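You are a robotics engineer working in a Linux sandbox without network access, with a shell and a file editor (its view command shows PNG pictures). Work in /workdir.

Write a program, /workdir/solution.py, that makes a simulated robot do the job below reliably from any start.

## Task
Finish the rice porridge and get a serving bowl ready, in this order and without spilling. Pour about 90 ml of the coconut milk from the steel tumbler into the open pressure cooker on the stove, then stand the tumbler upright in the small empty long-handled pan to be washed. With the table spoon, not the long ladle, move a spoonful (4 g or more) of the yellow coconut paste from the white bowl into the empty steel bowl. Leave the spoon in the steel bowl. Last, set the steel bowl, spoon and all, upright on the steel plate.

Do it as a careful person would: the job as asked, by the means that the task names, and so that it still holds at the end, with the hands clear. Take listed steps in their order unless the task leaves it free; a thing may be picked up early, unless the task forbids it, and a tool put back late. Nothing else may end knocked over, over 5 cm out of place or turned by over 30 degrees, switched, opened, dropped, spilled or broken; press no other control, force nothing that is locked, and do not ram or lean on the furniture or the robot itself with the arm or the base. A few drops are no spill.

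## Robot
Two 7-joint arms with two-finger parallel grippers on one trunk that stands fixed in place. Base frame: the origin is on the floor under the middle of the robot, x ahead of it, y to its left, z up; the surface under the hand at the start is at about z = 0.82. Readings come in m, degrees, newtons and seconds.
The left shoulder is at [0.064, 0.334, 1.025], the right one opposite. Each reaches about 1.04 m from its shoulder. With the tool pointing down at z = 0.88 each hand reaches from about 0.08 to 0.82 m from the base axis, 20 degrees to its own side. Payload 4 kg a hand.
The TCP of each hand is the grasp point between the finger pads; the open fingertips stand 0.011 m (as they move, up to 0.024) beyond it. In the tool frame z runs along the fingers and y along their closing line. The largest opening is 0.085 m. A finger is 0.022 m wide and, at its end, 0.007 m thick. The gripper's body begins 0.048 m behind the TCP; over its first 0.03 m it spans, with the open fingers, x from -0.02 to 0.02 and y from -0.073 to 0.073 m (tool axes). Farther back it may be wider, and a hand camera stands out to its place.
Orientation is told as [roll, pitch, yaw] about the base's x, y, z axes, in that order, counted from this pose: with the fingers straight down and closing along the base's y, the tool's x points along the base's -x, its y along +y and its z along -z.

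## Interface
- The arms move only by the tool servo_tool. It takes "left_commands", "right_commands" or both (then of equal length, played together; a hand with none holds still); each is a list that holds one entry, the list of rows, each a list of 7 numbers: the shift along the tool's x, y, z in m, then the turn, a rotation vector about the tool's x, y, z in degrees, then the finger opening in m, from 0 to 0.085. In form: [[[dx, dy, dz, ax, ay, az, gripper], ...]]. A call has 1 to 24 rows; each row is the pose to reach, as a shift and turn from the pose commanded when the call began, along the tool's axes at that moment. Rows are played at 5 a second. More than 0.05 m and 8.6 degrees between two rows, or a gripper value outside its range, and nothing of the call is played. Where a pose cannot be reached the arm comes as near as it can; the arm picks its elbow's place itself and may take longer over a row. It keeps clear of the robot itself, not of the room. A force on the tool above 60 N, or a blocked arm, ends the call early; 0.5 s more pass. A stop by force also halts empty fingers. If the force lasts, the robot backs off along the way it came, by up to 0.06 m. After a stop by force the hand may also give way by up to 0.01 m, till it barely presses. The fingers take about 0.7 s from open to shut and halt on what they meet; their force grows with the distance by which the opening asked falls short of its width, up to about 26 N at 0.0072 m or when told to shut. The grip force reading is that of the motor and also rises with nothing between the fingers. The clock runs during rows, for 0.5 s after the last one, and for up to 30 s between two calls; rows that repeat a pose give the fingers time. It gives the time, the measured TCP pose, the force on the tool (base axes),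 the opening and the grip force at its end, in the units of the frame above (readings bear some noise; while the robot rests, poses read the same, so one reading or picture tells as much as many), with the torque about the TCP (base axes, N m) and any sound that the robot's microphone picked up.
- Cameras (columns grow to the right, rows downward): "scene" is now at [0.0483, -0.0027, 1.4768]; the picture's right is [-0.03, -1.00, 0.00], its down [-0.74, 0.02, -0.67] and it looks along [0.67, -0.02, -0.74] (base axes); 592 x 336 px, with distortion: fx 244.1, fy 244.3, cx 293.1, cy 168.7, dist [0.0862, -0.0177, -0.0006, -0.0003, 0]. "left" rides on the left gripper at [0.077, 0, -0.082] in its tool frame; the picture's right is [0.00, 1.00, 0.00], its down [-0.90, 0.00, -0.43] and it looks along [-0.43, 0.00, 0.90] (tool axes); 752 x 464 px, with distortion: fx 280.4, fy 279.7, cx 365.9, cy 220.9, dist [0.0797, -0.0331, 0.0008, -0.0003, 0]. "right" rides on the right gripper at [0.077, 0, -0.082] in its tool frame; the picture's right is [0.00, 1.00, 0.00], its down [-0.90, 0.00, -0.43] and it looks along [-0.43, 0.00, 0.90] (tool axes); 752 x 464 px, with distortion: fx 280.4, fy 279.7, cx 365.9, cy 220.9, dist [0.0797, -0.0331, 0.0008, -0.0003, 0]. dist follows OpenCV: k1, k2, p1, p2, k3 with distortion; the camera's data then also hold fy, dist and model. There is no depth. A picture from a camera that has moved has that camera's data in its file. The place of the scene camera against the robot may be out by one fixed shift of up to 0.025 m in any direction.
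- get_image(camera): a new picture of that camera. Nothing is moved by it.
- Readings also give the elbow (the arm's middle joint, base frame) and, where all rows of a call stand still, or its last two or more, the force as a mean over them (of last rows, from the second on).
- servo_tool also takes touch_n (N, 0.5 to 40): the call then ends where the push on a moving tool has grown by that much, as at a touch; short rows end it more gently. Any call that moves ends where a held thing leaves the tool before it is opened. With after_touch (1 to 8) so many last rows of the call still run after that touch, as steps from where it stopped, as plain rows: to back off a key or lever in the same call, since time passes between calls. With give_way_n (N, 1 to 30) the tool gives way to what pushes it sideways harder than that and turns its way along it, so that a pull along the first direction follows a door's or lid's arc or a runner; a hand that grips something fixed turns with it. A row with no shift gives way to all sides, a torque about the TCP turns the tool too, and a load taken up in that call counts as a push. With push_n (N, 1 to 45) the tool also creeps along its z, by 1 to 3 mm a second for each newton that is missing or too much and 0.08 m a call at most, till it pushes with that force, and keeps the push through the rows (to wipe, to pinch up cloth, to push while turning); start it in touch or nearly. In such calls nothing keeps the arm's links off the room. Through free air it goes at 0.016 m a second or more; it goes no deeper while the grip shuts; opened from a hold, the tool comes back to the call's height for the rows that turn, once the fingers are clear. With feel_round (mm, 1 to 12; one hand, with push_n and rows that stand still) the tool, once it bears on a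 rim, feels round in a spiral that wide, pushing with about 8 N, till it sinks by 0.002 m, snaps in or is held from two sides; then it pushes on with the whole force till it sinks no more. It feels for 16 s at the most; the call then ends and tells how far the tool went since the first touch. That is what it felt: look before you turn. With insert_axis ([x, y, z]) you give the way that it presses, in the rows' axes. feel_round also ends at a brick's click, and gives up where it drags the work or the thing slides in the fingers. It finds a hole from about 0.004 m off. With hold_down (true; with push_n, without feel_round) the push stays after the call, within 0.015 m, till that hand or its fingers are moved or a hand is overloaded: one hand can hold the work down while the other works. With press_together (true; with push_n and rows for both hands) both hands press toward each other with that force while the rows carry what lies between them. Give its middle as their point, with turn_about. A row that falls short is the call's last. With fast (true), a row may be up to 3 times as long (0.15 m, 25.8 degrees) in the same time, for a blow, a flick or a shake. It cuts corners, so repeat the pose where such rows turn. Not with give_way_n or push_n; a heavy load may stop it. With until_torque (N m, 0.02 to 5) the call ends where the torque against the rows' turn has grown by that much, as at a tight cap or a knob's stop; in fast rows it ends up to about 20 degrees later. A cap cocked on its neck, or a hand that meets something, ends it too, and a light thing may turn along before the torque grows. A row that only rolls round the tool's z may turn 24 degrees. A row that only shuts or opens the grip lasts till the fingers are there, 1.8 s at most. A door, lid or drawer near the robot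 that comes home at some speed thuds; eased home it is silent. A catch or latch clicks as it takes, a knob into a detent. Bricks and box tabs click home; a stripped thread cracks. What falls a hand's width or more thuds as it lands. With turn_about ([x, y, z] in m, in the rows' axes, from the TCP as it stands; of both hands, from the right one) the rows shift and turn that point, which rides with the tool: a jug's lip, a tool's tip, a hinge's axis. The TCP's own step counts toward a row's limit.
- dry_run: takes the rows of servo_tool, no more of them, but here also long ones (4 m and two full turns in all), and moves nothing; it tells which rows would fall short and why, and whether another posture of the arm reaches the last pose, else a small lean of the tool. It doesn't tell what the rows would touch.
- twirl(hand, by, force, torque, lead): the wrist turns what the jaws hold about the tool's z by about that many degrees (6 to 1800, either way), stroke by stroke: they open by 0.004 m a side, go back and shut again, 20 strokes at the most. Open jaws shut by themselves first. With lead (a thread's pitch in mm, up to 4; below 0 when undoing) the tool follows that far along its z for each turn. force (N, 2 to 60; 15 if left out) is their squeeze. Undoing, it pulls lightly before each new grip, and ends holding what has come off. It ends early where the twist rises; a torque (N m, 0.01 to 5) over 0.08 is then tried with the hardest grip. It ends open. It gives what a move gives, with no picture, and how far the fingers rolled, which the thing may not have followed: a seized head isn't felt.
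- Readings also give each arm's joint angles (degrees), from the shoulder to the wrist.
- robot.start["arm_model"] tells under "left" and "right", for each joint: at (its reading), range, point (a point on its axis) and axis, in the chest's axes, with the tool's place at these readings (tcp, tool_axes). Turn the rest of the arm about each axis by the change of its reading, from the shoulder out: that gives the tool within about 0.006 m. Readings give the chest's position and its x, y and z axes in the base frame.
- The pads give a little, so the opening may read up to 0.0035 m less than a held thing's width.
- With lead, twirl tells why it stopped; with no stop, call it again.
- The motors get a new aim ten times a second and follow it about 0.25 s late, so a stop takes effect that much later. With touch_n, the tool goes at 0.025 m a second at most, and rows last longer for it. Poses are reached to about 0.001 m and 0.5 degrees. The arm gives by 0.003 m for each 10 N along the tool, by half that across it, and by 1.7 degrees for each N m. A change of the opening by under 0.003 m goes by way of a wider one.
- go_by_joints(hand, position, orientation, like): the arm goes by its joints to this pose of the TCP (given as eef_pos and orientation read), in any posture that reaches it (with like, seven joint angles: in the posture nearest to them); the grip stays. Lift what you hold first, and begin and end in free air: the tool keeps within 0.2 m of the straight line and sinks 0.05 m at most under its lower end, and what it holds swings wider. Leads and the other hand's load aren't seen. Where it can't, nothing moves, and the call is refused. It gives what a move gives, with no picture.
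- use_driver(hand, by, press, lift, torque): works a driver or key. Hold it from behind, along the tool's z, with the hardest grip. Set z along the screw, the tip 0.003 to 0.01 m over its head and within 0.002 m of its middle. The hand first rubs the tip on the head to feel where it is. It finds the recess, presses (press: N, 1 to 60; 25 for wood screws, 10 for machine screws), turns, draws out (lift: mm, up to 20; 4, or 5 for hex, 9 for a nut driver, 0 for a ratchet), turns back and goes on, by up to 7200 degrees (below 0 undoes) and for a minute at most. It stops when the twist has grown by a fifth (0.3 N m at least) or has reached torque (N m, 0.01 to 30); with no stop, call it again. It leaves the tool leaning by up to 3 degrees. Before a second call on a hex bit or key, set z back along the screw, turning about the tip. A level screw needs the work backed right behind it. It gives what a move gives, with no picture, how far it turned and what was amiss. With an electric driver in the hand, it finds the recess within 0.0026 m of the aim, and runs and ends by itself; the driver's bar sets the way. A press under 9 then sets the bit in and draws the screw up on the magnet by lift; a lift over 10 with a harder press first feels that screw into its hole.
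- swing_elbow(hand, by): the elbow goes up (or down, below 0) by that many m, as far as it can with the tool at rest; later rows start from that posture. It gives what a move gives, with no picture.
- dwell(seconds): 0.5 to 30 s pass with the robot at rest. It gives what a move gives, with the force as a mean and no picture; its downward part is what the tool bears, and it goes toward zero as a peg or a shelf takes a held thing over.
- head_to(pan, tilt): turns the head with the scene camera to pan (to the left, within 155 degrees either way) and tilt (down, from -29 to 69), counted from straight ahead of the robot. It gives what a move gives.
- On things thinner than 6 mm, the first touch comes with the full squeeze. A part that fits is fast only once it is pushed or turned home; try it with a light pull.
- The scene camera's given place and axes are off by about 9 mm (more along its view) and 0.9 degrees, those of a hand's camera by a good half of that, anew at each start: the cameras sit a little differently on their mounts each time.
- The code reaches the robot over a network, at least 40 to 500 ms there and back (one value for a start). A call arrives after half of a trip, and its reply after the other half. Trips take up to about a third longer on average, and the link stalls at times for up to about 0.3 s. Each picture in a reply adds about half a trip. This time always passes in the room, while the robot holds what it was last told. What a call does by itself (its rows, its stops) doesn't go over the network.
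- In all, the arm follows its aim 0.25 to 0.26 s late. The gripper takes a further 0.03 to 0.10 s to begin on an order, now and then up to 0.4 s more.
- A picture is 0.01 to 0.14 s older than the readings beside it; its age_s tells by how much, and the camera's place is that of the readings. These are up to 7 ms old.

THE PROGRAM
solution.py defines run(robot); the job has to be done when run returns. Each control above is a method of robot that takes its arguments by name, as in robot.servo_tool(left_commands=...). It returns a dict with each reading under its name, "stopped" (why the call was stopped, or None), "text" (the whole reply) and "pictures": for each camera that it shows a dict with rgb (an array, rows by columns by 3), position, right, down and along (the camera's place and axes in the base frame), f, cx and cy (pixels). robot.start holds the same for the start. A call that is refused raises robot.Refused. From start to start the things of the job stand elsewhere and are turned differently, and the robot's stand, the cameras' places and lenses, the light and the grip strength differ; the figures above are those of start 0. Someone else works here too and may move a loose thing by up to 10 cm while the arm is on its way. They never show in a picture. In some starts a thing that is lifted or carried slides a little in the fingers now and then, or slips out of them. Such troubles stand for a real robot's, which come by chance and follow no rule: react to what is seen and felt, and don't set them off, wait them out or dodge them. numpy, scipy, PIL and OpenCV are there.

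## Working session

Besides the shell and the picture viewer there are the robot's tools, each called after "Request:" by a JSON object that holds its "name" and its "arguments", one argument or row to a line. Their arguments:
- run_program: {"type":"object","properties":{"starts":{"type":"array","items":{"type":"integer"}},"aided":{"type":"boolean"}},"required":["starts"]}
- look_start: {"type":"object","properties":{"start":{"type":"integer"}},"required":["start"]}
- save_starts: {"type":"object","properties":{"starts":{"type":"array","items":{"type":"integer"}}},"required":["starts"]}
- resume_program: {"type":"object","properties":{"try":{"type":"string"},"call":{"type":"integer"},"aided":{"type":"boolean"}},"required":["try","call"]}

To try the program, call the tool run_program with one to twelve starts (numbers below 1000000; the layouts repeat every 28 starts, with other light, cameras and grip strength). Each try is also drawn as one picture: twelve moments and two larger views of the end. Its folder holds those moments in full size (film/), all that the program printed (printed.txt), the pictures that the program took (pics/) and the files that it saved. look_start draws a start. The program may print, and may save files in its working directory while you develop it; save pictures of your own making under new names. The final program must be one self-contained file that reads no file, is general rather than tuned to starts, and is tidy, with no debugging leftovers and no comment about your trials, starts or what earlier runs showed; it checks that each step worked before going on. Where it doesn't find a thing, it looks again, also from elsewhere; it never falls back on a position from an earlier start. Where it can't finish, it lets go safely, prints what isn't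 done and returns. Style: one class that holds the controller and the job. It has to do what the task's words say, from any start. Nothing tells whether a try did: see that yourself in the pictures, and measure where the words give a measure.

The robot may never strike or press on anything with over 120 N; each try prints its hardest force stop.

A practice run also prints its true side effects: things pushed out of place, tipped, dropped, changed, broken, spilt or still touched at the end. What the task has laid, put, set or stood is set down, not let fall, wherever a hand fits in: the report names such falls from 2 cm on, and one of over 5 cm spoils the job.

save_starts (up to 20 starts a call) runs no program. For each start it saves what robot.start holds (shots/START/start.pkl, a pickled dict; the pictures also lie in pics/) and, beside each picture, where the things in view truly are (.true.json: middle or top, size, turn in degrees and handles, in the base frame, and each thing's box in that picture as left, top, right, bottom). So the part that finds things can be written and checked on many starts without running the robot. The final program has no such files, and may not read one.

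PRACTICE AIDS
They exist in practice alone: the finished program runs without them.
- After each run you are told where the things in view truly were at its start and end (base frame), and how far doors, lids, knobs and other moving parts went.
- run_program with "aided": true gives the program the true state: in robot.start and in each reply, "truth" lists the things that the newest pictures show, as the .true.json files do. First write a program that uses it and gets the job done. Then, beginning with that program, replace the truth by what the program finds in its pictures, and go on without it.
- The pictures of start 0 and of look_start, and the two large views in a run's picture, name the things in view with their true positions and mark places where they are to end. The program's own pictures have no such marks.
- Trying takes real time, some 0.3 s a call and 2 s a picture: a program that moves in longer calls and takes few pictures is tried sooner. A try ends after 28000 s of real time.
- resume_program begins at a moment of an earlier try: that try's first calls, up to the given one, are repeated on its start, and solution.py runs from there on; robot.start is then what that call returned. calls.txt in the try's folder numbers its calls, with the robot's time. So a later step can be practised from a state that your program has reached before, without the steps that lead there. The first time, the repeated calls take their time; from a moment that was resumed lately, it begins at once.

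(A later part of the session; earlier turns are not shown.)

```bash
cd /workdir && sed -n 1,420p dev/sol.py
```

```text
"""Pours coconut milk into the cooker, then gets a serving bowl with coconut paste ready.

Lengths are in metres, angles in degrees. A pose is a 4 x 4 matrix. The pose of a thing has its
origin under the thing's middle, on the level that it stands on, and its z pointing up.
"""
import heapq
import itertools
from types import SimpleNamespace

import cv2
import numpy as np
from numpy.linalg import inv, norm
from scipy.optimize import brentq, least_squares
from scipy.spatial.transform import Rotation

X, Y, Z = np.eye(3)


# ---------------------------------------------------------------- geometry

def shift(offset):
    pose = np.tile(np.eye(4), np.shape(offset)[:-1] + (1, 1))
    pose[..., :3, 3] = offset
    return pose


def turn(axis, degrees=1.0):
    rotation = np.multiply(axis, degrees)
    pose = shift(0 * rotation)
    pose[..., :3, :3] = Rotation.from_rotvec(rotation, degrees=True).as_matrix()
    return pose


def aim(point, heading, pitch):
    """A tool pose with the camera on top and the fingers raised from straight down toward the heading."""
    return shift(point) @ turn(Z, heading) @ turn(Y, -pitch) @ turn(X, 180)


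def place(pose, points):
    offset = pose[:, None, :3, 3] if pose.ndim == 3 else pose[:3, 3]
    return points @ np.swapaxes(pose[..., :3, :3], -1, -2) + offset


def bearing(direction):
    return np.degrees(np.arctan2(direction[1], direction[0]))


def upright(pose, height):
    return shift([*pose[:2, 3], height]) @ turn(Z, bearing(pose[:3, 0]))


def between(a, b):
    """The shift and the rotation vector that lead from pose a to pose b, in the axes of a."""
    step = inv(a) @ b
    return step[..., :3, 3], Rotation.from_matrix(step[..., :3, :3]).as_rotvec(degrees=True)


def along(path, pace=1.0):
    """The length of a path in rows, and a function that gives the poses at any fractions of that length."""
    path = np.array(path)
    offsets, rotations = between(path[:-1], path[1:])
    lengths = np.maximum(norm(offsets, axis=1) / 0.045, norm(rotations, axis=1) / 8) + 1e-6
    marks = np.r_[0, np.cumsum(lengths)] / lengths.sum()

    def poses_at(fractions):
        steps = np.interp(fractions, marks, np.arange(len(path)))
        k = np.minimum(steps.astype(int), len(lengths) - 1)
        part = (steps - k)[:, None]
        return path[k] @ shift(offsets[k] * part) @ turn(rotations[k], part)

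    return lengths.sum() / pace, poses_at


def ways(start, goal):
    """Ways up, across and down to a goal: at several heights, drawn back or not, turning either way round."""
    lowest = min(start[2, 3], goal[2, 3])
    heights = {max(lowest, height) for height in (0, 0.98, 1.06, 1.14, 1.2)}
    for out, back, height, round_about in itertools.product((0, 0.12), (0, 0.12), heights, (0, 180)):
        ends = [shift(-pull * X) @ pose for pull, pose in ((out, start), (back, goal))]
        tops = [shift(max(0, height - pose[2, 3]) * Z) @ pose for pose in ends]
        offset, rotation = between(*tops)
        if not round_about or norm(rotation) > 120:
            middle = tops[0] @ shift(offset / 2) @ turn(rotation / 2)
            middle[:3, :3] = (turn(Z, round_about) @ middle)[:3, :3]
            yield [ends[0], tops[0], middle, tops[1], ends[1], goal]


def circle(radius, height=0.0, count=120):
    angle = np.linspace(0, 2 * np.pi, count + 1)
    return np.c_[radius * np.cos(angle), radius * np.sin(angle), 0 * angle + height]


def spaced(corners, count):
    """Evenly spaced points along a line through the corners."""
    corners = np.asarray(corners)
    marks = np.r_[0, np.cumsum(norm(np.diff(corners, axis=0), axis=1))]
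    return np.transpose([np.interp(np.linspace(0, marks[-1], count), marks, values) for values in corners.T])


def box(low, high):
    """Points that fill a box, at most 2 cm apart."""
    axes = [np.linspace(a, b, int(np.ceil((b - a) / 0.02)) + 1) for a, b in zip(low, high)]
    return np.array(list(itertools.product(*axes)))


def capsule_distance(points, start, end, radius, low, top):
    """Distance from a body that lies within a radius of a level line, between two heights."""
    line, flat = (end - start)[:2], points[..., :2] - start[:2]
    part = np.clip(flat @ line / (line @ line + 1e-9), 0, 1)
    aside = norm(flat - part[..., None] * line, axis=-1) - radius
    over = np.maximum(points[..., 2] - top, low - points[..., 2])
    return np.where((aside > 0) & (over > 0), np.hypot(aside, over), np.maximum(aside, over))


# ---------------------------------------------------------------- the robot's shape

SIDE = {"left": 1, "right": -1}
EASY_POSTURE = [-35, 30, 0, 50, 0, 90, 0]  # joint angles that leave every joint room both ways
HAND_BODY = np.vstack([box([-0.058, -0.03, -0.122], [-0.03, 0.03, -0.085]),
                       box([0.02, -0.025, -0.12], [0.1, 0.025, -0.08]),
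                       box([0.04, -0.045, -0.19], [0.09, 0.045, -0.15]),
                       *(circle(0.045, -back, 12) for back in np.arange(0.1, 0.34, 0.03))])


def finger_parts(width):
    """Pads, links, knuckles and palm as sets of points in the tool's frame."""
    half, tip = width / 2, 0.024 - 0.013 * (width / 0.085) ** 2
    pad = box([-0.011, half, tip - 0.038], [0.011, half + 0.01, tip])
    link = box([-0.014, half, tip - 0.062], [0.014, half + 0.02, tip - 0.038])
    knuckle = np.vstack([box([-0.02, half, tip - 0.06], [0.02, half + 0.03, tip - 0.055]),
                         box([-0.02, 0, -0.08], [0.02, 0.06, -0.075])])
    palm = box([-0.02, -0.04, -0.08], [0.02, 0.04, -0.048])
    return [part * [1, side, 1] for part in (pad, link, knuckle) for side in (1, -1)] + [palm]


def resting(hand):
    """A tool pose high up and out at the hand's own side."""
    return aim([0.53, 0.65 * SIDE[hand], 1.12], 35 * SIDE[hand], 10)


def follow(arm, angles, paths):
    """How the joints move along paths (in the chest's frame), if they move as little as they can.

    Returns the joint angles, the elbow's place and how far the tool falls short, for each path and each of its poses.
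    """
    tool = shift(arm["tcp"])
    tool[:3, :3] = np.transpose(arm["tool_axes"])
    limits, damping = np.transpose(arm["range"]), 2e-4
    angles, track = np.tile(angles, (len(paths), 1)), []
    for goals in paths.swapaxes(0, 1):
        pose, points, axes = np.eye(4), [], []
        for point, axis, change in zip(np.array(arm["point"]), np.array(arm["axis"]), (angles - arm["at"]).T):
            pose = pose @ shift(point) @ turn(np.outer(change, axis)) @ shift(-point)
            points.append(pose[:, :3, :3] @ point + pose[:, :3, 3])
            axes.append(pose[:, :3, :3] @ axis)
        pose, points, axes = pose @ tool, np.stack(points, axis=1), np.stack(axes, axis=1)
        effect = np.dstack([np.cross(axes, pose[:, None, :3, 3] - points), 0.3 * axes])
        rotation = Rotation.from_matrix(goals[:, :3, :3] @ pose[:, :3, :3].swapaxes(1, 2)).as_rotvec()
        missing = np.c_[(goals - pose)[:, :3, 3], 0.3 * rotation][..., None]
        for _ in range(3):  # joints that come to their end drop out
            push = np.linalg.solve(effect.swapaxes(1, 2) @ effect + damping * np.eye(6), missing)
            wanted = angles + np.degrees(effect @ push)[..., 0]
            effect = effect * (wanted == wanted.clip(*limits))[..., None]
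        angles = wanted.clip(*limits)
        track.append((angles, points[:, 3], damping * norm(push[..., 0], axis=1)))
    return [np.stack(part, axis=1) for part in zip(*track)]


# ---------------------------------------------------------------- the things' shapes

RIMS = {  # radius of the rim and its height
    "white bowl": (0.066, 0.058), "steel bowl": (0.066, 0.051), "pan": (0.069, 0.070),
    "plate": (0.104, 0.018), "tumbler": (0.0358, 0.091), "cooker": (0.09, 0.251)}
HANDLES = {  # one edge of the handle, which lies along the thing's x
    "pan": spaced([[0.09, 0.011, 0.07], [0.19, 0.016, 0.09], [0.213, 0.01, 0.094]], 30),
    "cooker": spaced([[0.12, 0.019, 0.235], [0.27, 0.018, 0.235]], 30)}
SPOON_EDGE = np.array([
    [-94, 0, 2], [-92, 4, 2], [-86, 6, 2], [-70, 6, 2.5], [-50, 5, 5], [-20, 4, 11], [0, 3.3, 13.5],
    [25, 3, 17], [34, 5, 14.5], [38, 11.5, 13.5], [45, 16.8, 13], [53, 19.6, 13], [62, 20.3, 12.5],
    [72, 18.7, 12.5], [81, 15.2, 12], [88, 10.8, 12], [93, 5.5, 12], [95, 0, 12]]) / 1000
SPOON = spaced(np.r_[SPOON_EDGE * [1, -1, 1], SPOON_EDGE[-2::-1]], 200)
SPOON_HANDLE = spaced(SPOON_EDGE[2:6], 24)
SPOON_BOWL = SPOON[SPOON[:, 0] > 0.034]
SPOON_STEM = np.roll(SPOON[:-1], 100, axis=0)[np.roll(SPOON[:-1, 0], 100) <= 0.034]
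OUTLINES = {**{name: circle(*rim) for name, rim in RIMS.items()}, "spoon": SPOON}
IN_HAND = {  # the outline from close by, and how far the thing may slide and turn in the fingers
    "tumbler": (np.vstack([circle(0.036, 0.091), circle(0.0336, 0.091)]), [0.012, 0.003, 0.015, 0, 0, 0]),
    "spoon": (SPOON, [0.015, 0.002, 0, 0, 15, 0]),
    "steel bowl": (OUTLINES["steel bowl"], [0.012, 0.003, 0.012, 0, 15, 0])}
BODIES = {  # convex parts of the things that are carried
    "tumbler": [np.vstack([circle(0.027 + 0.1 * height, height, 16) for height in (0, 0.03, 0.06, 0.092)])],
    "steel bowl": [np.vstack([circle(0.04, 0, 16), circle(0.057, 0.02, 24), circle(0.066, 0.051, 24)])],
    "spoon": [SPOON_STEM[::6], np.vstack([SPOON_BOWL[::4], [0.063, 0, 0]])]}
TUMBLER_DEPTH = 0.089


def inner_radius(depth):
    """Of the tumbler, at a depth under its rim."""
    return 0.0337 - 0.083 * depth


def millilitres(depth=0.0, tilt=0.0):
    """What the tumbler holds up to a depth under its rim or, when it is tilted, up to its lip."""
    depths, thickness = np.linspace(depth, TUMBLER_DEPTH, 300, retstep=True)
    radius = inner_radius(depths)
    dry = np.clip((inner_radius(0) - depths / np.tan(np.radians(tilt))) / radius, -1, 1) if tilt else -1
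    return 1e6 * thickness * np.sum(radius**2 * (np.arccos(dry) - dry * np.sqrt(1 - dry**2)))


def tilt_holding(volume):
    """The tilt at which so many millilitres stand level with the tumbler's lip."""
    return brentq(lambda tilt: millilitres(tilt=tilt) - np.clip(volume, 15, 240), 1, 89)


def spoon_at(ahead, height, slope):
    """The spoon with its tip so far ahead of a bowl's middle and so high over its foot, sloping tip down."""
    return shift([ahead, 0, height]) @ turn(Y, slope) @ shift([-0.094, 0, -0.013])


# ---------------------------------------------------------------- pictures

def pixels(view, points):
    local = place(inv(view.pose), points)
    return local[..., :2] / np.maximum(local[..., 2:], 1e-3) * np.diag(view.lens)[:2] + view.lens[:2, 2]


def on_level(view, spots, height):
    """Where the lines of sight through these pixels meet a level plane."""
    rays = np.c_[spots, np.ones(len(spots))] @ (view.pose[:3, :3] @ inv(view.lens)).T
    return view.pose[:3, 3] + rays * ((height - view.pose[2, 3]) / rays[:, 2:])


def make_view(picture, mount):
    """The picture without its distortion. Its mask `free` is 1 where it shows the room."""
    lens = np.array([[picture["f"], 0, picture["cx"]], [0, picture["fy"], picture["cy"]], [0, 0, 1]])
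    height, width = picture["rgb"].shape[:2]
    table = cv2.initUndistortRectifyMap(lens, np.array(picture["dist"], float), None, lens, (width, height), cv2.CV_32FC1)
    rgb = cv2.remap(picture["rgb"].astype(np.float32), *table, cv2.INTER_CUBIC, borderMode=cv2.BORDER_REPLICATE).clip(0, 255)
    given = shift(picture["position"])
    given[:3, :3] = Rotation.from_matrix(np.transpose([picture[axis] for axis in ("right", "down", "along")])).as_matrix()
    yellow = (rgb[..., :2].min(axis=2) - rgb[..., 2]) / (rgb.max(axis=2) + 20)
    free = cv2.erode(cv2.remap(np.ones((height, width), np.uint8), *table, cv2.INTER_NEAREST), np.ones((5, 5)))
    return SimpleNamespace(shade=np.log(rgb + 20), yellow=yellow, free=free, lens=lens, given=given, pose=given @ mount)


def without(view, parts):
    """The view with these convex bodies masked out."""
    hidden = np.zeros_like(view.free)
    for part in parts:
        cv2.fillConvexPoly(hidden, cv2.convexHull(pixels(view, part).astype(np.int32)), 1)
    return SimpleNamespace(**{**vars(view), "free": view.free & (1 - cv2.dilate(hidden, np.ones((15, 15))))})


def from_above(view, image, corner, cell, size):
    """The image laid on the level plane through the corner: columns go along x, rows along y."""
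    plane = np.r_[np.c_[X * cell, Y * cell, corner], [Z]]
    warp = view.lens @ (inv(view.pose) @ plane)[:3]
    laid = cv2.warpPerspective(image, warp, size, flags=cv2.INTER_LINEAR | cv2.WARP_INVERSE_MAP)
    ahead = warp[2, 0] * np.arange(size[0]) + (warp[2, 1] * np.arange(size[1]) + warp[2, 2])[:, None] > 0
    return laid * ahead


def grain_matches(views, counter):
    """For each two views, the pixels at which both show the same patches of the counter."""
    corner, cell, size, half, reach = np.array([0.2, -0.85, counter]), 0.0015, (430, 1130), 16, 16
    wide = half + reach
    maps = []
    for view in views:
        shade = from_above(view, view.shade.mean(axis=2), corner, cell, size)
        grain = np.tanh((cv2.GaussianBlur(shade, (0, 0), 1) - cv2.GaussianBlur(shade, (0, 0), 5)) / 0.08)
        maps.append((view, grain, cv2.erode(from_above(view, view.free, corner, cell, size), np.ones((2 * half + 1,) * 2))))
    pairs = []
    for (a, grain_a, free_a), (b, grain_b, free_b) in itertools.combinations(maps, 2):
        found = []
        for col, row in itertools.product(*(range(wide, length - wide, 24) for length in size)):
            if free_a[row, col] and free_b[row, col]:
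                fit = cv2.matchTemplate(grain_b[row - wide:row + wide + 1, col - wide:col + wide + 1],
                                        grain_a[row - half:row + half + 1, col - half:col + half + 1], cv2.TM_CCOEFF_NORMED)
                _, best, _, (x, y) = cv2.minMaxLoc(fit[1:-1, 1:-1])
                before, after = np.array([fit[y + 1, x], fit[y, x + 1]]), np.array([fit[y + 1, x + 2], fit[y + 2, x + 1]])
                bend = 2 * best - before - after
                if best > max(0.6, *before, *after) and bend.min() > 0.02:
                    off = np.array([x, y]) + 1 - reach + (after - before) / (2 * bend)
                    found.append([[col, row, 0], [col + off[0], row + off[1], 0]])
        if len(found) > 3:
            points = corner + np.array(found) * cell
            pairs.append((a, b, pixels(a, points[:, 0]), pixels(b, points[:, 1])))
    return pairs


def edge_map(views, corner, cell, size):
    """Summed over the views: the edges on a level plane, by their doubled angle, and how often it is seen."""
    total = np.zeros((size[1], size[0], 3), np.float32)
    for view in views:
        fine = from_above(view, view.shade.mean(axis=2), corner - (X + Y) * cell / 3, cell / 3, (3 * size[0], 3 * size[1]))
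        dy, dx = np.gradient(cv2.GaussianBlur(cv2.resize(fine, size, interpolation=cv2.INTER_AREA), (0, 0), 0.7))
        free = from_above(view, view.free, corner, cell, size)
        weight = free / (dx**2 + dy**2 + 0.06**2)
        total += np.dstack([(dx**2 - dy**2) * weight, 2 * dx * dy * weight, free])
    return total


def match_map(edges, outline, cell):
    """For each cell of an edge map, how much of the outline is found around it, from 0 to 1."""
    half = int(abs(outline[:, :2]).max() / cell) + 3
    angle = np.radians(2 * bearing(np.diff(outline, axis=0).T))
    col, row = np.round((outline[1:] + outline[:-1])[:, :2].T / 2 / cell).astype(int) + half
    kernel = np.zeros((2 * half + 1, 2 * half + 1, 3), np.float32)
    np.add.at(kernel, (row, col), np.c_[-np.cos(angle), -np.sin(angle), 0 * angle + 1] / len(angle))
    kernel = cv2.GaussianBlur(kernel, (0, 0), 0.7)
    a, b, seen = (cv2.filter2D(edges[..., k], -1, kernel[..., k], borderType=cv2.BORDER_CONSTANT) for k in range(3))
    return np.maximum(a + b, 0) / np.maximum(seen + 0.1, 0.5 + 0.15 * edges[..., 2].max())


def rate(views, outlines, gap=1.0):
    """For each outline, how much more the colour changes across it than along it."""
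    edge = seen = 0
    for view in views:
        spots = pixels(view, outlines).astype(np.float32)
        step = np.diff(spots, axis=1)
        middle, forward = spots[:, :-1] + step / 2, gap * step / (norm(step, axis=2, keepdims=True) + 1e-6)
        shade = cv2.GaussianBlur(view.shade, (0, 0), 0.6 * gap)
        changes = []
        for offset in (forward[..., ::-1] * np.float32([1, -1]), forward):
            sides = [cv2.remap(shade, middle + side, None, cv2.INTER_LINEAR) for side in (offset, -offset)]
            change = np.maximum.reduce(cv2.split(cv2.absdiff(*sides)))
            changes.append(change / (change + 0.2))
        free = cv2.remap(view.free, middle, None, cv2.INTER_NEAREST)
        edge += np.mean(free * (changes[0] - changes[1]), axis=1)
        seen += free.mean(axis=1)
    return edge / (seen + 0.1)


def rate_handle(views, poses, edge, gap=1.5):
    """The contrast of a handle at each pose. Both its edge and the mirror image of that have to show."""
    return np.minimum(*(rate(views, place(poses, edge * [1, side, 1]), gap) for side in (1, -1)))


def settle(views, outline, pose, spans, pivot=(0, 0, 0)):
    """The pose that fits the outline best, and its rating. Spans limit the shift and the turn about the pivot."""
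    count = min(41, int(2400 ** (1 / np.count_nonzero(spans))) // 2 * 2 + 1)
    grid = np.array(list(itertools.product(*[np.linspace(-1, 1, count) if span else [0] for span in spans])))
    middle = np.zeros(6)
    for part, gap in ((1, 3), (0.4, 1.5), (0.15, 1)):
        tried = middle + part * grid
        poses = pose @ shift(pivot + (tried * spans)[:, :3]) @ turn((tried * spans)[:, 3:]) @ inv(shift(pivot))
        ratings = rate(views, place(poses, outline), gap)
        best = np.argmax(ratings - 0.02 * norm(tried, axis=1))
        middle = tried[best]
    return poses[best], ratings[best]


def yellow_share(views, rim):
    """How much of the opening within a rim looks yellow."""
    yellow = seen = 0
    for view in views:
        if rim[:, 2].max() < view.pose[2, 3] and (place(inv(view.pose), rim)[:, 2] > 0.02).all():
            inside = cv2.fillConvexPoly(np.zeros_like(view.free), pixels(view, rim).astype(np.int32), 1) & view.free
            yellow, seen = yellow + np.sum(inside & (view.yellow > 0.3)), seen + inside.sum()
    return yellow / (seen + 1)


# ---------------------------------------------------------------- the job

MILK_ML, PASTE_G = 90, 4
LIP_LAG = 2.8  # the milk stands a little over the lip before it runs, which takes this much more tilt
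HAND = {"tumbler": "right", "spoon": "left", "steel bowl": "left"}
OPENING = {"tumbler": 0.085, "spoon": 0.024, "steel bowl": 0.03}
WIDTH = {"tumbler": (0.055, 0.073), "spoon": (0.004, 0.016), "steel bowl": (0.0015, 0.009)}
HEADINGS = range(0, 360, 10)
SCAN = [(0.46, 0.3, 1.18, 0, 24), (0.5, 0.16, 1.18, 65, 28),  # x, y, z, heading and pitch of the left hand
        (0.57, 0.17, 1.26, -20, 52), (0.44, 0.34, 1.15, -70, 35)]


class Cook:
    """Moves the arms, keeps track of where the things are, and does the job."""

    def __init__(self, robot):
        self.robot = robot
        self.readings = dict(robot.start)
        self.opening = {hand: 0.085 for hand in SIDE}
        self.mount = {hand: np.eye(4) for hand in SIDE}  # corrects the given pose of the hand's camera
        self.scan_shift = {hand: itertools.cycle((0, 0.08, 0.04)) for hand in SIDE}
        self.counter = 0.82
        self.places = {}  # poses of the things, as last seen or left
        self.first_places = []  # where the things stood before the job began
        self.held = {}  # poses in the tool's frame: the gripped thing, then what rides in it
        self.first_grip = None  # how the gripped thing sat in the fingers when it was picked up
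        self.fallen = set()  # what got away from the fingers, and may lie anyhow
        self.milk = self.milk_to_keep = None  # millilitres in the tumbler
        self.spoon_laid = False

    # ---- moving

    def call(self, control, **arguments):
        reply = getattr(self.robot, control)(**arguments)
        self.readings.update(reply)
        return reply

    def tool(self, hand):
        pose = shift(self.readings[hand + "_eef_pos"])
        pose[:3, :3] = Rotation.from_euler("xyz", self.readings[hand + "_orientation"], degrees=True).as_matrix()
        return pose @ turn(Y, 180)

    def load(self, hand):
        """The name of the thing that this hand grips, if any."""
        return next((name for name in self.held if HAND[name] == hand), None)

    def carrying(self, hand, poses):
        """The tool poses that put the gripped thing at these poses. An empty hand stands for itself."""
        return np.array(poses) @ inv(self.held.get(self.load(hand), np.eye(4)))

    def rows(self, hand, poses):
        steps = np.hstack(between(self.tool(hand), poses)).tolist()
        return {hand + "_commands": [[[*step, self.opening[hand]] for step in steps]]}

    def fingers(self, hand, opening):
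        self.opening[hand] = opening
        self.call("servo_tool", **{hand + "_commands": [[[0, 0, 0, 0, 0, 0, opening]]]})
```

```bash
cd /workdir && sed -n 420,760p dev/sol.py
```

```text
    def move(self, hand, *goals, pace=None, **touch):
        """Goes through the goals, easing in and out. Tells whether a touch (touch_n) ended the move."""
        length, poses_at = along([self.tool(hand), *goals], pace or (0.55 if self.load(hand) else 1))
        calls = int(np.ceil(length / 22))
        count = np.arange(np.ceil(length / calls) + 2) + 1
        ease = np.cumsum(np.minimum(np.minimum(count, count[::-1]), 3))
        for done in range(calls):
            poses = poses_at((done + ease / ease[-1]) / calls)
            stopped = self.call("servo_tool", **self.rows(hand, poses), **touch)["stopped"]
            self.check_grip(hand)
            if stopped and touch and "as much as was asked" in self.readings["text"]:
                return True
            off, skew = map(norm, between(self.tool(hand), poses[-1]))
            if stopped or off > 0.012 or skew > 4:
                raise RuntimeError(f"the {hand} hand did not get there: {stopped or 'out of reach'}")
        return False

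    def check_grip(self, hand):
        name = self.load(hand)
        if name and self.readings[hand + "_gripper_width"] < (0.04 if name == "tumbler" else 0.0012):
            self.places.update({thing: upright(self.tool(hand) @ grip, self.counter) for thing, grip in self.held.items()})
            self.fallen.add(name)
            self.held = {}
            raise RuntimeError(f"the {name} has slipped out of the fingers")

    def fits(self, hand, name):
        return WIDTH[name][0] < self.readings[hand + "_gripper_width"] < WIDTH[name][1]

    def unwind(self, hand):
        """Takes an empty hand from high over the counter to the side, into a posture with room to move."""
        pose = resting(hand)
        angles = Rotation.from_matrix((pose @ turn(Y, 180))[:3, :3]).as_euler("xyz", degrees=True)
        self.call("go_by_joints", hand=hand, position=pose[:3, 3].tolist(), orientation=angles.tolist(), like=EASY_POSTURE)

    # ---- planning

    def obstacles(self, ignore):
        for name, pose in self.places.items():
            middle, foot = pose[:3, 3], pose[2, 3]
            if name in self.held or name == ignore:
                continue
            if name == "spoon":
                tail, tip = place(pose, SPOON_EDGE[[0, -1]])
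                yield tail, tip, 0.012, 0, max(tail[2], tip[2]) + 0.005
            elif name == "cooker":
                yield middle, middle, 0.105, 0, foot + 0.255
                yield middle, place(pose, 0.26 * X), 0.022, foot + 0.2, foot + 0.255
                yield middle - Y, middle + Y, 0.195, 0, foot + 0.11  # the stove, with its knobs
            else:
                yield middle, middle, RIMS[name][0], 0, foot + RIMS[name][1] + 0.002
        if "pan" in self.places:
            yield *place(self.places["pan"], np.outer([0.07, 0.2], X)), 0.017, 0, self.counter + 0.1

    def parts(self, hand):
        """Fingers and load as convex sets of points in the tool's frame."""
        load = [place(grip, part) for name, grip in self.held.items() if HAND[name] == hand for part in BODIES[name]]
        return finger_parts(self.readings[hand + "_gripper_width"]), load

    def nearness(self, hand, path, ignore):
        """Grows as hand and load come near other things along a path: about 1 at 1 cm, and 3 where they touch."""
        length, poses_at = along(path, 0.7)
        points = place(poses_at(np.linspace(0, 1, int(length) + 2)), np.vstack([HAND_BODY, *itertools.chain(*self.parts(hand))]))
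        clearance = np.min([capsule_distance(points, *obstacle).min(axis=1) for obstacle in self.obstacles(ignore)], axis=0)
        tight = np.maximum(0, (0.035 - clearance) / 0.03) ** 4
        return tight.sum() / 10 + tight.max()

    def strain(self, hand, paths):
        """For each path: grows with its length, near the arm's limits and with the elbow low, upright or inward.

        It is infinite where the wrist would flip or the elbow come down to the things.
        """
        arm, chest = self.robot.start["arm_model"][hand], self.readings["chest position"]
        lengths, poses = zip(*((length, poses_at(np.linspace(0, 1, 50))) for length, poses_at in map(along, paths)))
        angles, elbow, short = follow(arm, self.readings[hand + "_joint angles"], inv(shift(chest)) @ np.array(poses))
        low, high = np.transpose(arm["range"])
        room, bend = np.minimum(angles - low, high - angles), angles[..., 5] * np.sign(angles[:, :1, 5])
        tight = np.dstack([(28 - room) / 22, (0.2 - elbow[..., 2]) / 0.15, (30 - bend) / 15])
        tightest = tight.max(axis=1).clip(0)
        awkward = np.clip([(28 - angles[:, -1, 1]) / 40, (0.35 - SIDE[hand] * elbow[:, -1, 1]) / 0.4,
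                           *(abs(angles[:, -1, ::2].T) - 90) / 100], 0, 1)
        strains = 0.015 * np.array(lengths) + np.sum(tightest**4, axis=1) + np.sum(awkward**2, axis=0) + (short.max(axis=1) / 0.004) ** 2
        return np.where((tightest > np.maximum(1.6, tight[:, 0] + 0.1)).any(axis=1), np.inf, strains)

    def reaches(self, hand, path):
        poses = along(path)[1](np.linspace(0, 1, 25)[1:])
        return not self.robot.dry_run(**self.rows(hand, poses)).get(f"{hand} hand would fall short")

    def travel(self, hand, paths, ignore=None, ranked=False):
        """Goes to the start of the path that is best reached and followed, and returns its number.

        Of ranked paths, the earlier ones are preferred.
        """
        start = self.tool(hand)
        near = [self.nearness(hand, [path[0], *path], ignore) + 0.3 * ranked * k for k, path in enumerate(paths)]
        options = [(k, [start, *way]) for k, path in enumerate(paths) if near[k] < 3 for way in ways(start, path[0])]
        strains = self.strain(hand, [[*way, *paths[k]] for k, way in options]) if options else []
        queue = sorted((strain + near[k], False, k, number) for number, (strain, (k, _)) in enumerate(zip(strains, options)))
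        refused = []
        while queue and queue[0][0] < np.inf and len(refused) < 50:
            cost, weighed, k, number = heapq.heappop(queue)
            way = options[number][1]
            if not weighed:
                tight = self.nearness(hand, way, None)
                heapq.heappush(queue, (cost + 2 * tight + tight**3, True, k, number))
            elif refused.count(k) < 3:
                if self.reaches(hand, [*way, *paths[k]]):
                    self.move(hand, *way[1:])
                    return k
                refused.append(k)
        raise RuntimeError(f"there is no free way for the {hand} hand")

    def set_out(self, hand, name, plans, ranked=False):
        """Goes to the start of one of the plans, which are paths in a thing's frame, and returns that plan."""
        paths = [self.carrying(hand, self.places[name] @ plan) for plan in plans]
        return np.array(plans[self.travel(hand, paths, None if name == "cooker" else name, ranked)])

    def approach(self, hand, name, plans, looks=1):
        """Follows a plan through its first poses, looking at each whether the thing is still in its place.

        Returns the tool poses of the whole plan, fitted to what was last seen.
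        """
        unmoved = False  # whether a wider look has found it in the place where a close one did not
        for _ in range(3):
            plan = self.set_out(hand, name, plans, ranked=name == "spoon")
            for k in range(looks):
                if k:
                    self.move(hand, self.carrying(hand, self.places[name] @ plan[k]))
                if not self.spot(name, [self.look(hand)], 0.015) and not unmoved:
                    break
            else:
                return self.carrying(hand, self.places[name] @ plan)
            self.move(hand, shift(0.05 * Z) @ self.tool(hand))
            before = self.places[name]
            self.look_for(hand, name)
            unmoved = norm((self.places[name] - before)[:2, 3]) < 0.006
        raise RuntimeError(f"the {name} is not where it was seen")

    # ---- seeing

    def photo(self, hand):
        self.call("dwell", seconds=0.6)
        return make_view(self.call("get_image", camera=hand)["pictures"][hand], self.mount[hand])

    def look(self, hand):
        """A view of the room. The same picture shows how the gripped thing now sits in the fingers."""
        view = self.photo(hand)
        if self.load(hand):
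            self.measure_grip(hand, view)
        return without(view, [place(self.tool(hand), part) for part in itertools.chain(*self.parts(hand))])

    def measure_grip(self, hand, view):
        """Follows how the gripped thing slides in the fingers. If it sits badly, it is put back for a new grasp."""
        self.check_grip(hand)
        name, tool = self.load(hand), self.tool(hand)
        outline, spans = IN_HAND[name]
        for _ in range(4 * self.fits(hand, name)):
            pose, rating = settle([view], outline, tool @ self.held[name], spans, place(inv(self.held[name]), 0.012 * Z))
            if name == "tumbler":
                pose = self.measure_milk(view, pose)
            slide = inv(tool) @ pose @ inv(self.held[name]) if rating > 0.15 else np.eye(4)
            self.held = {thing: slide @ grip for thing, grip in self.held.items()}
            if norm(slide[:3, 3]) < 0.006:
                break
        offset, rotation = map(norm, between(inv(self.first_grip), inv(self.held[name])))
        if not self.fits(hand, name) or name == "tumbler" and (offset > 0.016 or rotation > 14):
            self.put_back(hand)
            raise RuntimeError(f"the {name} has slid too far in the fingers")

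    def measure_milk(self, view, pose):
        """Reads the milk's level by the size of its dark disc. Returns the tumbler's pose, leaning as the disc shows."""
        rim, eye = place(pose, RIMS["tumbler"][1] * Z), view.pose[:3, 3]
        start = shift(place(pose, 0.036 * Z)) @ turn(Z, bearing(pose[:3, 0]))
        disc, rating = settle([view], circle(0.03), start, [0.016, 0.004, 0.04, 0, 0, 0])
        self.milk = None
        if rating < 0.2:
            return pose
        sight = disc[:3, 3] - eye
        scale = brentq(lambda scale: 0.03 * scale - inner_radius(norm(eye + scale * sight - rim)), 0.5, 1.5)
        axis = pose[:3, :3].T @ (rim - eye - scale * sight)
        self.milk = millilitres(norm(axis))
        top = shift(RIMS["tumbler"][1] * Z)
        return pose @ top @ turn(Y, bearing(axis[[2, 0]])) @ inv(top)

    def spot(self, name, views, reach=None, least=0.36):
        """Finds a thing within reach of where it last was, or else anywhere. Notes its place and tells if it did."""
        if reach:
            middle, reach = self.places[name][:3, 3], np.array([reach, reach])
        else:
            middle, reach = np.array([0.9 if name == "cooker" else 0.5, 0, self.counter]), np.array([0.28, 0.72])
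        outline, cell = OUTLINES[name], 0.0025 if name == "spoon" else 0.002
        margin = int(abs(outline[:, :2]).max() / cell) + 3
        half = np.ceil(reach / cell).astype(int)
        size = tuple((2 * (half + margin) + 1).tolist())
        edges = edge_map(views, middle + [*-(half + margin) * cell, outline[:, 2].mean()], cell, size)
        yaws = np.arange(0, 360, 5) if name == "spoon" else [0]
        parts = [(SPOON_BOWL, 0.7), (SPOON_STEM, 0.3)] if name == "spoon" else [(spaced(outline, 400), 1)]
        scores = np.array([np.prod([match_map(edges, place(turn(Z, yaw), part), cell) ** weight for part, weight in parts], axis=0)
                           for yaw in yaws])[:, margin:-margin, margin:-margin]
        for _ in range(4):
            k, row, col = np.unravel_index(scores.argmax(), scores.shape)
            pose = shift(middle + [*([col, row] - half) * cell, 0]) @ turn(Z, yaws[k])
            self.seen = (name, scores.max(), pose)
            if scores.max() < least:
                break
            if self.could_be(name, pose, views):
                spans = [0.004, 0.004, 0, 0, 0, 5 * (name == "spoon")]
                pose = settle(views, outline, pose, spans)[0]
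                self.places[name] = pose if name == "spoon" else pose @ turn(Z, self.facing(name, pose, views))
                return True
            scores[:, max(0, row - 10):row + 11, max(0, col - 10):col + 11] = 0
        return False

    def spot_leaning_spoon(self, bowl, views, least=0.25):
        """Finds the spoon by its handle, where that leans over a bowl's rim. Notes its place and tells if it did."""
        radius, height = RIMS[bowl]
        on_rim = self.places[bowl] @ turn(np.outer(np.arange(0, 360, 2.5), Z)) @ shift([-radius, 0, height])
        leans = [turn(Z, skew) @ turn(Y, slope) @ shift([0.012, 0, -0.0105]) for skew in range(-36, 37, 3) for slope in (12, 19, 26, 33)]
        poses = (on_rim[:, None] @ np.array(leans)).reshape(-1, 4, 4)
        fits = [settle(views, SPOON, pose, [0.022, 0.003, 0.004, 0, 5, 3], (-0.012, 0, 0.012))
                for pose in poses[np.argsort(-rate_handle(views, poses, SPOON_HANDLE, 2.5))[:3]]]
        pose = max(fits, key=lambda fit: fit[1])[0]
        rating = rate_handle(views, pose[None], SPOON_HANDLE)[0]
        self.seen = ("laid", rating, pose)
        if rating > least:
            self.places["spoon"] = pose
        return rating > least

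    def spot_tipped_bowl(self, views):
        """Finds the steel bowl by its rim, where it has come to rest aslant. Notes its place and tells if it did."""
        radius, height = RIMS["steel bowl"]
        others = np.array([place(self.places[name], RIMS[name][1] * Z) for name in ("white bowl", "pan")])
        steps = np.arange(-0.2, 0.2, 0.012)
        middles = self.places["steel bowl"][:3, 3] + list(itertools.product(steps, steps, np.arange(0.054, 0.11, 0.012)))
        middles = middles[norm(middles[:, None] - others, axis=2).min(axis=1) > 0.025]
        rough = []
        for heading, tilt in itertools.product(range(0, 360, 15), range(15, 91, 15)):
            lean = turn(Z, heading) @ turn(Y, tilt) @ shift(-height * Z)
            ratings = rate(views, middles[:, None] + place(lean, circle(radius, height, 20)), 5)
            rough.append((ratings.max(), shift(middles[ratings.argmax()]) @ lean))
        fits = [settle(views, OUTLINES["steel bowl"], pose, [0.008, 0.008, 0.008, 8, 8, 0], height * Z)
                for _, pose in heapq.nlargest(12, rough, key=lambda fit: fit[0])]
        pose, rating = max(fits, key=lambda fit: fit[1])
        self.seen = ("tipped", rating, pose)
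        if rating > 0.3:
            poses = np.array([pose, pose @ shift(2 * height * Z) @ turn(X, 180)])  # the foot may be on either side of the rim
            poses = poses[poses[:, 2, 2] > -0.35]
            self.places["steel bowl"] = poses[rate(views, place(poses, circle(0.04)), 3).argmax()]
        return rating > 0.3

    def found(self, name, views, reach=None):
        """Like spot, but minds that things may lean, and that steel standing on steel has faint edges."""
        if name == "spoon":
            return self.spot(name, views, reach) or any(self.spot_leaning_spoon(bowl, views) for bowl in ("white bowl", "steel bowl"))
        stacked = self.places[name][2, 3] > self.counter + 0.001
        if not (self.spot(name, views, reach) or stacked and self.spot(name, views, 0.015, least=0.2)):
            return name == "steel bowl" and name in self.fallen and len(views) > 2 and self.spot_tipped_bowl(views)
        if name == "steel bowl" and self.spoon_laid:
            self.spot_leaning_spoon(name, views)
        return True

    def could_be(self, name, pose, views):
        """The bowls and the pan have much the same rim. Only the white bowl is full of yellow."""
        alike = ("white bowl", "steel bowl", "pan")
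        if name not in alike:
            return True
        taken = any(norm((self.places[other] - pose)[:2, 3]) < 0.04 for other in alike if other != name and other in self.places)
        return not taken and (yellow_share(views, place(pose, OUTLINES[name])) > 0.25) == (name == "white bowl")

    def facing(self, name, pose, views):
        """The bearing of a round thing: that of its handle if several views show one, or else as it was."""
        if name not in HANDLES or len(views) == 1:
            return bearing(self.places.get(name, pose)[:3, 0])
        yaws = np.arange(90, 270) if name == "cooker" else np.arange(360)  # the cooker's matters only on the near side
        return yaws[rate_handle(views, pose @ turn(np.outer(yaws, Z)), HANDLES[name]).argmax()]

    def scan(self, hand):
        """Views of the whole counter, from other places than the last time. The hand starts and ends parked."""
        views, side, outward = [], SIDE[hand], next(self.scan_shift[hand])
        for x, y, z, heading, pitch in SCAN:
            self.move(hand, aim([x, (y + outward) * side, z], heading * side, pitch))
            views.append(self.look(hand))
        self.unwind(hand)
        return views

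    def look_for(self, hand, name):
        """Looks for a thing from two sides, then from farther off, then everywhere. Returns the views that show it."""
        if name in self.fallen or self.leans(name):
            self.places[name] = upright(self.places[name], self.counter)
        load = self.load(hand)
        level = self.carrying(hand, np.eye(4)) if load else aim([0, 0, 0], 0, 30)
        eye = level @ inv(self.tool(hand)) @ self.photo(hand).pose
        aside = 0.65 if load == "tumbler" else 0.3  # the tumbler hides the middle of the picture
        sights = [eye[:3, :3] @ [side * aside, -0.3, 1] for side in (-1, 1)]
        views = []
        for height, reach in ((0.3, 0.13), (0.4, 0.25)):
            stands = [shift(sight * height / sight[2] - eye[:3, 3]) @ (np.eye(4) if load else level) for sight in sights]
            plan = self.set_out(hand, name, [turn(Z, heading) @ stands for heading in HEADINGS])
            views.append(self.look(hand))
            self.move(hand, self.carrying(hand, self.places[name] @ plan[1]))
            views.append(self.look(hand))
            if self.found(name, views, reach):
                return views
        if not load:
            self.park(hand)
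            views += self.scan(hand)
            if self.found(name, views):
                return views
        raise RuntimeError(f"the {name} is not to be seen")

    def calibrate(self, views):
        """Fits the cameras' mounts and the counter's height, so that all views agree on the counter's grain."""
        def gaps(fix):
            for hand, part in zip(SIDE, (fix[:6], fix[6:12])):
                self.mount[hand] = shift(0.005 * part[:3]) @ turn(part[3:], 0.5)
                for view in views[hand]:
                    view.pose = view.given @ self.mount[hand]
            self.counter = 0.82 + 0.003 * fix[12]
            return np.concatenate([(on_level(a, spots_a, self.counter) - on_level(b, spots_b, self.counter))[:, :2].ravel()
                                   for a, b, spots_a, spots_b in pairs] + [0.0003 * fix])

        fix = np.zeros(13)
        for scales in ((0.003, 0.001), (0.0005,)):
            pairs = grain_matches(views["left"] + views["right"], self.counter)
            for scale in scales:
                fix = least_squares(gaps, fix, loss="cauchy", f_scale=scale).x
            agreeing = np.sum(abs(gaps(fix)) < 0.0007)
        if agreeing < 200:
            raise RuntimeError("the views of the counter do not agree")

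    def paste_in_bowl(self, view):
        """The grams of paste in the steel bowl, by the footprint of its dome."""
        cell, half = 0.0005, 90
        corner = place(self.places["steel bowl"], np.array([-half * cell, -half * cell, 0.01]))
        yellow = from_above(view, view.yellow * view.free, corner, cell, (2 * half, 2 * half)) > 0.18
        yellow = cv2.morphologyEx(yellow.astype(np.uint8), cv2.MORPH_OPEN, cv2.getStructuringElement(cv2.MORPH_ELLIPSE, (15, 15)))
        heaps = cv2.findContours(yellow, cv2.RETR_EXTERNAL, cv2.CHAIN_APPROX_SIMPLE)[0]
        radius = cell * np.sqrt(max((cv2.contourArea(heap) for heap in heaps), default=0) / np.pi)
        return 1.4e6 * radius**3

    # ---- picking up and setting down
```

```bash
cd /workdir && sed -n 760,1060p dev/sol.py
```

```text
    # ---- picking up and setting down

    def leans(self, name):
        """Whether a thing is propped up by another one."""
        return self.places[name][2, 3] > self.counter + 0.015

    def free_place(self):
        """Of the places where things stood at first, the one that is now farthest from them all."""
        return max(self.first_places, key=lambda pose: min(capsule_distance(pose[:3, 3], *body) for body in self.obstacles(None)))

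    def grasps(self, name):
        """Plans to pick a thing up: two poses to look from, the grasp, and the lift."""
        if name == "spoon":
            grasp, lift = ([-0.046, 0, 0.021], 0.08) if self.leans(name) else ([-0.041, 0, 0.026], 0.04)
            return [[aim(grasp + height * Z, 0, pitch) for height in (0.15, 0.05, 0, lift)] for pitch in (36, 28, 20, 12, 4)]
        if name == "tumbler":  # it may stand under the tip of the cooker's handle, so it is lifted aslant
            grasps, back = [aim([-0.003, 0, 0.063], 0, 53)], 0.025
        else:
            grasps, back = [shift([0, 0.0635 * side, 0.051]) @ turn(X, -17 * side) @ aim([-0.0002 * pitch, 0, 0], 0, pitch)
                            for side in (1, -1) for pitch in (10, 30)], 0
        lift = shift(np.outer([0, 0, 0, 0.04], self.places[name][2, :3]))
        plans = [lift @ turn(Z, heading) @ [grasp @ shift(-0.15 * Z), grasp @ shift(-0.07 * Z), grasp, shift(-back * X) @ grasp]
                 for grasp in grasps for heading in HEADINGS]
        return [plan for plan in plans if place(self.places[name] @ plan, HAND_BODY)[..., 2].min() > self.counter + 0.04]

    def pick_up(self, name):
        hand = HAND[name]
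        if name in self.held:
            return
        self.fingers(hand, OPENING[name])
        if name in self.fallen or name == "spoon" and self.leans(name):
            self.look_for(hand, name)
        leaning = self.leans(name)
        _, near, grasp, lifted = self.approach(hand, name, self.grasps(name), looks=0 if leaning else 2)
        if leaning:
            self.move(hand, near)
        if name == "spoon" and not leaning:
            self.straddle_spoon(hand, grasp)
        elif self.move(hand, grasp, pace=0.15, touch_n=3):
            raise RuntimeError(f"the fingers met something on their way to the {name}")
        self.fingers(hand, 0.0)
        if not self.fits(hand, name):
            self.fallen.add(name)
            raise RuntimeError(f"the fingers have missed the {name}")
        self.fallen.discard(name)
        tool = self.tool(hand)
        grip = inv(tool) @ self.places[name]
        riders = {"spoon": inv(tool) @ self.places["spoon"]} if name == "steel bowl" and self.spoon_laid else {}
        self.first_grip = grip @ turn(Z, bearing(grip[1, :3]) + 90)
        self.held = {name: self.first_grip, **riders}
        self.places[name] = self.free_place() if leaning else tool @ self.first_grip
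        self.move(hand, lifted, pace=0.25)
        self.measure_grip(hand, self.photo(hand))

    def straddle_spoon(self, hand, grasp):
        """Brings the fingertips down to the counter on both sides of the handle."""
        if "spoon" in self.fallen:  # it may have come to rest askew, so the shut fingers first press it level
            self.fingers(hand, 0.0)
            self.move(hand, shift(0.02 * Z) @ grasp, pace=0.4)
            self.touch_down(hand, shift(0.006 * Z) @ grasp, 3, "the spoon")
            self.move(hand, shift(0.02 * Z) @ grasp)
            self.fingers(hand, OPENING["spoon"])
        self.move(hand, shift(0.012 * Z) @ grasp, pace=0.4)
        self.touch_down(hand, grasp, 2, "the counter")
        self.move(hand, shift(0.001 * Z) @ self.tool(hand))

    def touch_down(self, hand, goal, newtons, what):
        """Lowers the tool until it bears, which has to be at about the height of the goal."""
        touched = self.move(hand, shift(-0.012 * Z) @ goal, pace=0.08, touch_n=newtons)
        if not touched or self.tool(hand)[2, 3] > goal[2, 3] + 0.012:
            raise RuntimeError(f"{what} was not felt where it should be")

    def release(self, hand):
        """Opens the fingers just enough and draws them back along their own line."""
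        name, tool = self.load(hand), self.tool(hand)
        self.places.update({thing: tool @ grip for thing, grip in self.held.items()})
        self.held = {}
        self.fingers(hand, min(OPENING[name], self.readings[hand + "_gripper_width"] + 0.014))
        self.move(hand, tool @ shift(-0.09 * Z), pace=0.3)

    def put_back(self, hand):
        """Sets the gripped thing down at its place on the counter."""
        name = self.load(hand)
        lowering = shift(np.array([0.04 * Z, 0 * Z, -0.09 * self.held[name][2, :3]]))
        plan = self.set_out(hand, name, [turn(Z, heading) @ lowering for heading in ([0] if name == "spoon" else HEADINGS)])
        self.move(hand, shift(-0.015 * Z) @ self.carrying(hand, self.places[name] @ plan[1]), pace=0.1, touch_n=2)
        self.release(hand)

    def stand_on(self, name, base, floor, leeway):
        """Stands a thing on the middle of another one, whose floor is so high. Returns views that show it there."""
        hand = HAND[name]
        if name in self.held or norm((self.places[name] - self.places[base])[:2, 3]) > leeway:
            self.pick_up(name)
            over = RIMS[base][1] + 0.03
            asides = [[-0.07, 0.13, 0], [-0.07, -0.13, 0]] if name == "tumbler" else [[-0.05, 0, 0.04]]
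            retreat = floor * Z - 0.17 * self.held[name][2, :3]
            plans = [turn(Z, heading) @ shift(np.array([np.add(aside, [0, 0, over + 0.02]), over * Z, floor * Z, retreat]))
                     for aside in asides for heading in HEADINGS]
            _, above, down, _ = self.approach(hand, base, plans)
            self.move(hand, above)
            if self.move(hand, shift(0.02 * Z) @ down, pace=0.15, touch_n=3):
                raise RuntimeError(f"the {name} met something over the {base}")
            self.touch_down(hand, down, 2.5, f"the {base}")
            self.release(hand)
            self.places[name] = upright(self.places[name], self.counter + floor)
            views = [self.look(hand)]
            self.move(hand, self.tool(hand) @ shift(-0.08 * Z))
            views.append(self.look(hand))
        else:
            views = self.look_for(hand, base)
        for thing in (name, base):
            if not self.found(thing, views, 0.015):
                views = self.look_for(hand, thing)
        if norm((self.places[name] - self.places[base])[:2, 3]) > leeway:
            raise RuntimeError(f"the {name} does not stand on the {base}")
        return views

    def park(self, hand):
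        if norm((self.tool(hand) - resting(hand))[:3, 3]) > 0.02:
            self.travel(hand, [[aim([0.5, 0.42 * SIDE[hand], 1.12], heading, 20)] for heading in HEADINGS[::3]])
            self.unwind(hand)

    # ---- the steps

    def survey(self):
        self.places = {}
        for hand in SIDE:
            self.unwind(hand)
        views = {hand: self.scan(hand) for hand in SIDE}
        self.calibrate(views)
        missing = [name for name in OUTLINES if not self.spot(name, views["left"] + views["right"])]
        if missing:
            raise RuntimeError("not found: " + ", ".join(missing))
        self.first_places = list(self.places.values())

    def pours(self, onset, tilt):
        """Plans that tip the tumbler sideways, where the pads bear its weight.

        The lip comes forward and down as the tumbler tips, and is over the cooker before the milk reaches it.
        """
        toward = place(turn(Z, 78), X)
        lip = RIMS["tumbler"][0] * toward + RIMS["tumbler"][1] * Z
        near = inv(self.places["cooker"])[:3, :3] @ [-0.93, -0.36, 0]
        angles = np.r_[np.linspace(0, onset - 4, 4), np.linspace(onset + 4, tilt, 4)]
        lips = [(0.05 + 0.0018 * max(0, onset + 4 - angle)) * near + (0.315 + 0.001 * max(0, 55 - angle)) * Z for angle in angles]
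        tipped = turn(np.outer(angles, np.cross(Z, toward))) @ shift(-lip)
        return [shift(np.array(lips)) @ turn(Z, heading) @ tipped for heading in HEADINGS]

    def pour_milk(self):
        hand = HAND["tumbler"]
        self.pick_up("tumbler")
        for further in (0, 2, 4, 6):
            self.measure_grip(hand, self.photo(hand))
            if self.milk is None:
                raise RuntimeError("the milk's level is not to be seen")
            keep = self.milk_to_keep or self.milk - MILK_ML
            if self.milk < keep + 15:
                print(f"Poured {MILK_ML + keep - self.milk:.0f} ml of coconut milk.")
                return
            path = self.approach(hand, "cooker", self.pours(tilt_holding(self.milk), tilt_holding(keep) + LIP_LAG + further))
            self.move(hand, *path[1:4])
            self.milk_to_keep = keep
            self.move(hand, *path[4:], pace=0.18)
            self.call("dwell", seconds=5)  # the milk runs down to the lip's level
            self.move(hand, *path[-2:3:-1])
            self.move(hand, *path[3::-1])
        raise RuntimeError("too little milk has run out")

    def stand_tumbler(self):
        self.stand_on("tumbler", "pan", 0.005, 0.035)
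        self.park(HAND["tumbler"])

    def move_paste(self):
        hand = HAND["spoon"]
        self.pick_up("spoon")
        scoop = [spoon_at(*tip) for tip in (
            (0.055, 0.11, 0), (-0.02, 0.09, 30), (-0.02, 0.036, 48), (-0.015, 0.011, 46), (0.005, 0.01, 37),
            (0.028, 0.012, 29), (0.04, 0.021, 23), (0.047, 0.033, 16), (0.04, 0.075, 0), (0.04, 0.09, 0))]
        empty = [spoon_at(*tip) for tip in (
            (0.055, 0.1, 0), (0.03, 0.085, 0), (0.015, 0.055, 20), (0, 0.03, 40), (-0.008, 0.03, 60), (-0.015, 0.03, 78))]
        for deeper, enough in ((0, 1.5), (0.002, 1.3), (0.004, 1.15)):
            path = self.approach(hand, "white bowl", [shift(-deeper * Z) @ turn(Z, heading) @ scoop for heading in HEADINGS])
            self.move(hand, *path[1:3], pace=0.7)
            self.move(hand, *path[3:], pace=0.3)
            self.call("dwell", seconds=4)  # what hangs from the spoon drips back into its own bowl
            plans = [turn(Z, heading) @ [*empty, shift([-0.015, side * 0.035, 0]) @ empty[0]] for side in (1, -1) for heading in HEADINGS]
            path = self.approach(hand, "steel bowl", plans)
            self.move(hand, *path[1:-1])
            self.call("dwell", seconds=3)  # the paste slides off
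            self.move(hand, *path[-3:0:-1], path[-1], pace=0.8)
            grams = self.paste_in_bowl(self.look(hand))
            if grams > enough * PASTE_G:
                print(f"Moved about {grams:.0f} g of coconut paste.")
                return
        raise RuntimeError("too little paste has come into the steel bowl")

    def lay_spoon(self, bowl):
        """Leans the spoon against a bowl's rim, with its tip on the floor."""
        hand = HAND["spoon"]
        lay = [spoon_at(0.055, 0.1, 0), spoon_at(0.032, 0.06, 24), spoon_at(0.032, 0.022, 25), spoon_at(0.032, 0.008, 25)]
        path = self.approach(hand, bowl, [turn(Z, heading) @ lay for heading in HEADINGS])
        self.move(hand, *path[1:3])
        self.move(hand, path[3], pace=0.06, touch_n=1.5)
        self.release(hand)

    def leave_spoon(self):
        hand, views = HAND["spoon"], []
        if "spoon" in self.held:
            self.lay_spoon("steel bowl")
            views.append(self.look(hand))
            self.move(hand, shift(0.06 * Z) @ self.tool(hand))
            views.append(self.look(hand))
        self.check_spoon(views)

    def check_spoon(self, views):
        """Makes sure that the spoon is in the steel bowl. If it is not, it is picked up for another try."""
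        self.spoon_laid = False
        if not (views and self.spot_leaning_spoon("steel bowl", views)):
            if not self.spot_leaning_spoon("steel bowl", self.look_for(HAND["spoon"], "steel bowl"), least=0.18):
                self.fallen.add("spoon")
                self.pick_up("spoon")
                raise RuntimeError("the spoon was not in the steel bowl")
        self.spoon_laid = True

    def restore_bowl(self):
        """After trouble, sees to it that the steel bowl stands upright with the spoon in it."""
        name, hand = "steel bowl", HAND["steel bowl"]
        self.spoon_laid = False
        if name in self.fallen:
            self.found("spoon", self.look_for(hand, name))
            if self.leans(name):
                self.fallen.discard(name)
                self.pick_up(name)
            self.fallen.discard(name)
        if name in self.held:
            self.put_back(hand)
        self.leave_spoon()

    def serve_bowl(self):
        if "steel bowl" in self.fallen or not self.spoon_laid:
            self.restore_bowl()
        self.check_spoon(self.stand_on("steel bowl", "plate", 0.002, 0.03))
        self.park(HAND["steel bowl"])

    def back_off(self):
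        """After trouble, opens empty fingers and lifts whichever hand is low."""
        for hand in SIDE:
            if not self.load(hand) and self.opening[hand] == 0:
                self.fingers(hand, min(0.085, self.readings[hand + "_gripper_width"] + 0.025))
            if self.tool(hand)[2, 3] < self.counter + 0.13:
                self.move(hand, shift(0.05 * Z) @ self.tool(hand), pace=0.4)

    def let_go(self):
        """Sets down what is held, the spoon in the paste's own bowl, and takes the hands clear."""
        if self.load(HAND["spoon"]) == "spoon":
            self.attempt(lambda: self.lay_spoon("white bowl"))
        for hand in SIDE:
            if self.load(hand):
                self.put_back(hand)
            if self.places:
                self.park(hand)

    def attempt(self, action):
        try:
            action()
        except (RuntimeError, self.robot.Refused) as trouble:
            print(f"Trouble: {trouble}.")
            return False
        return True

    def work(self):
        steps = [("find the things", self.survey),
                 ("pour the coconut milk into the cooker", self.pour_milk),
                 ("stand the tumbler in the pan", self.stand_tumbler),
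                 ("move a spoonful of paste into the steel bowl", self.move_paste),
                 ("leave the spoon in the steel bowl", self.leave_spoon),
                 ("set the steel bowl on the plate", self.serve_bowl)]
        for number, (_, step) in enumerate(steps):
            for start_afresh in (False, True) * 3:
                if self.attempt(step):
                    break
                self.attempt(self.back_off)
                if start_afresh:
                    self.attempt(self.let_go)
            else:
                print("Not done: " + "; ".join(name for name, _ in steps[number:]) + ".")
                return
        print("The job is done.")


def run(robot):
    Cook(robot).work()
```

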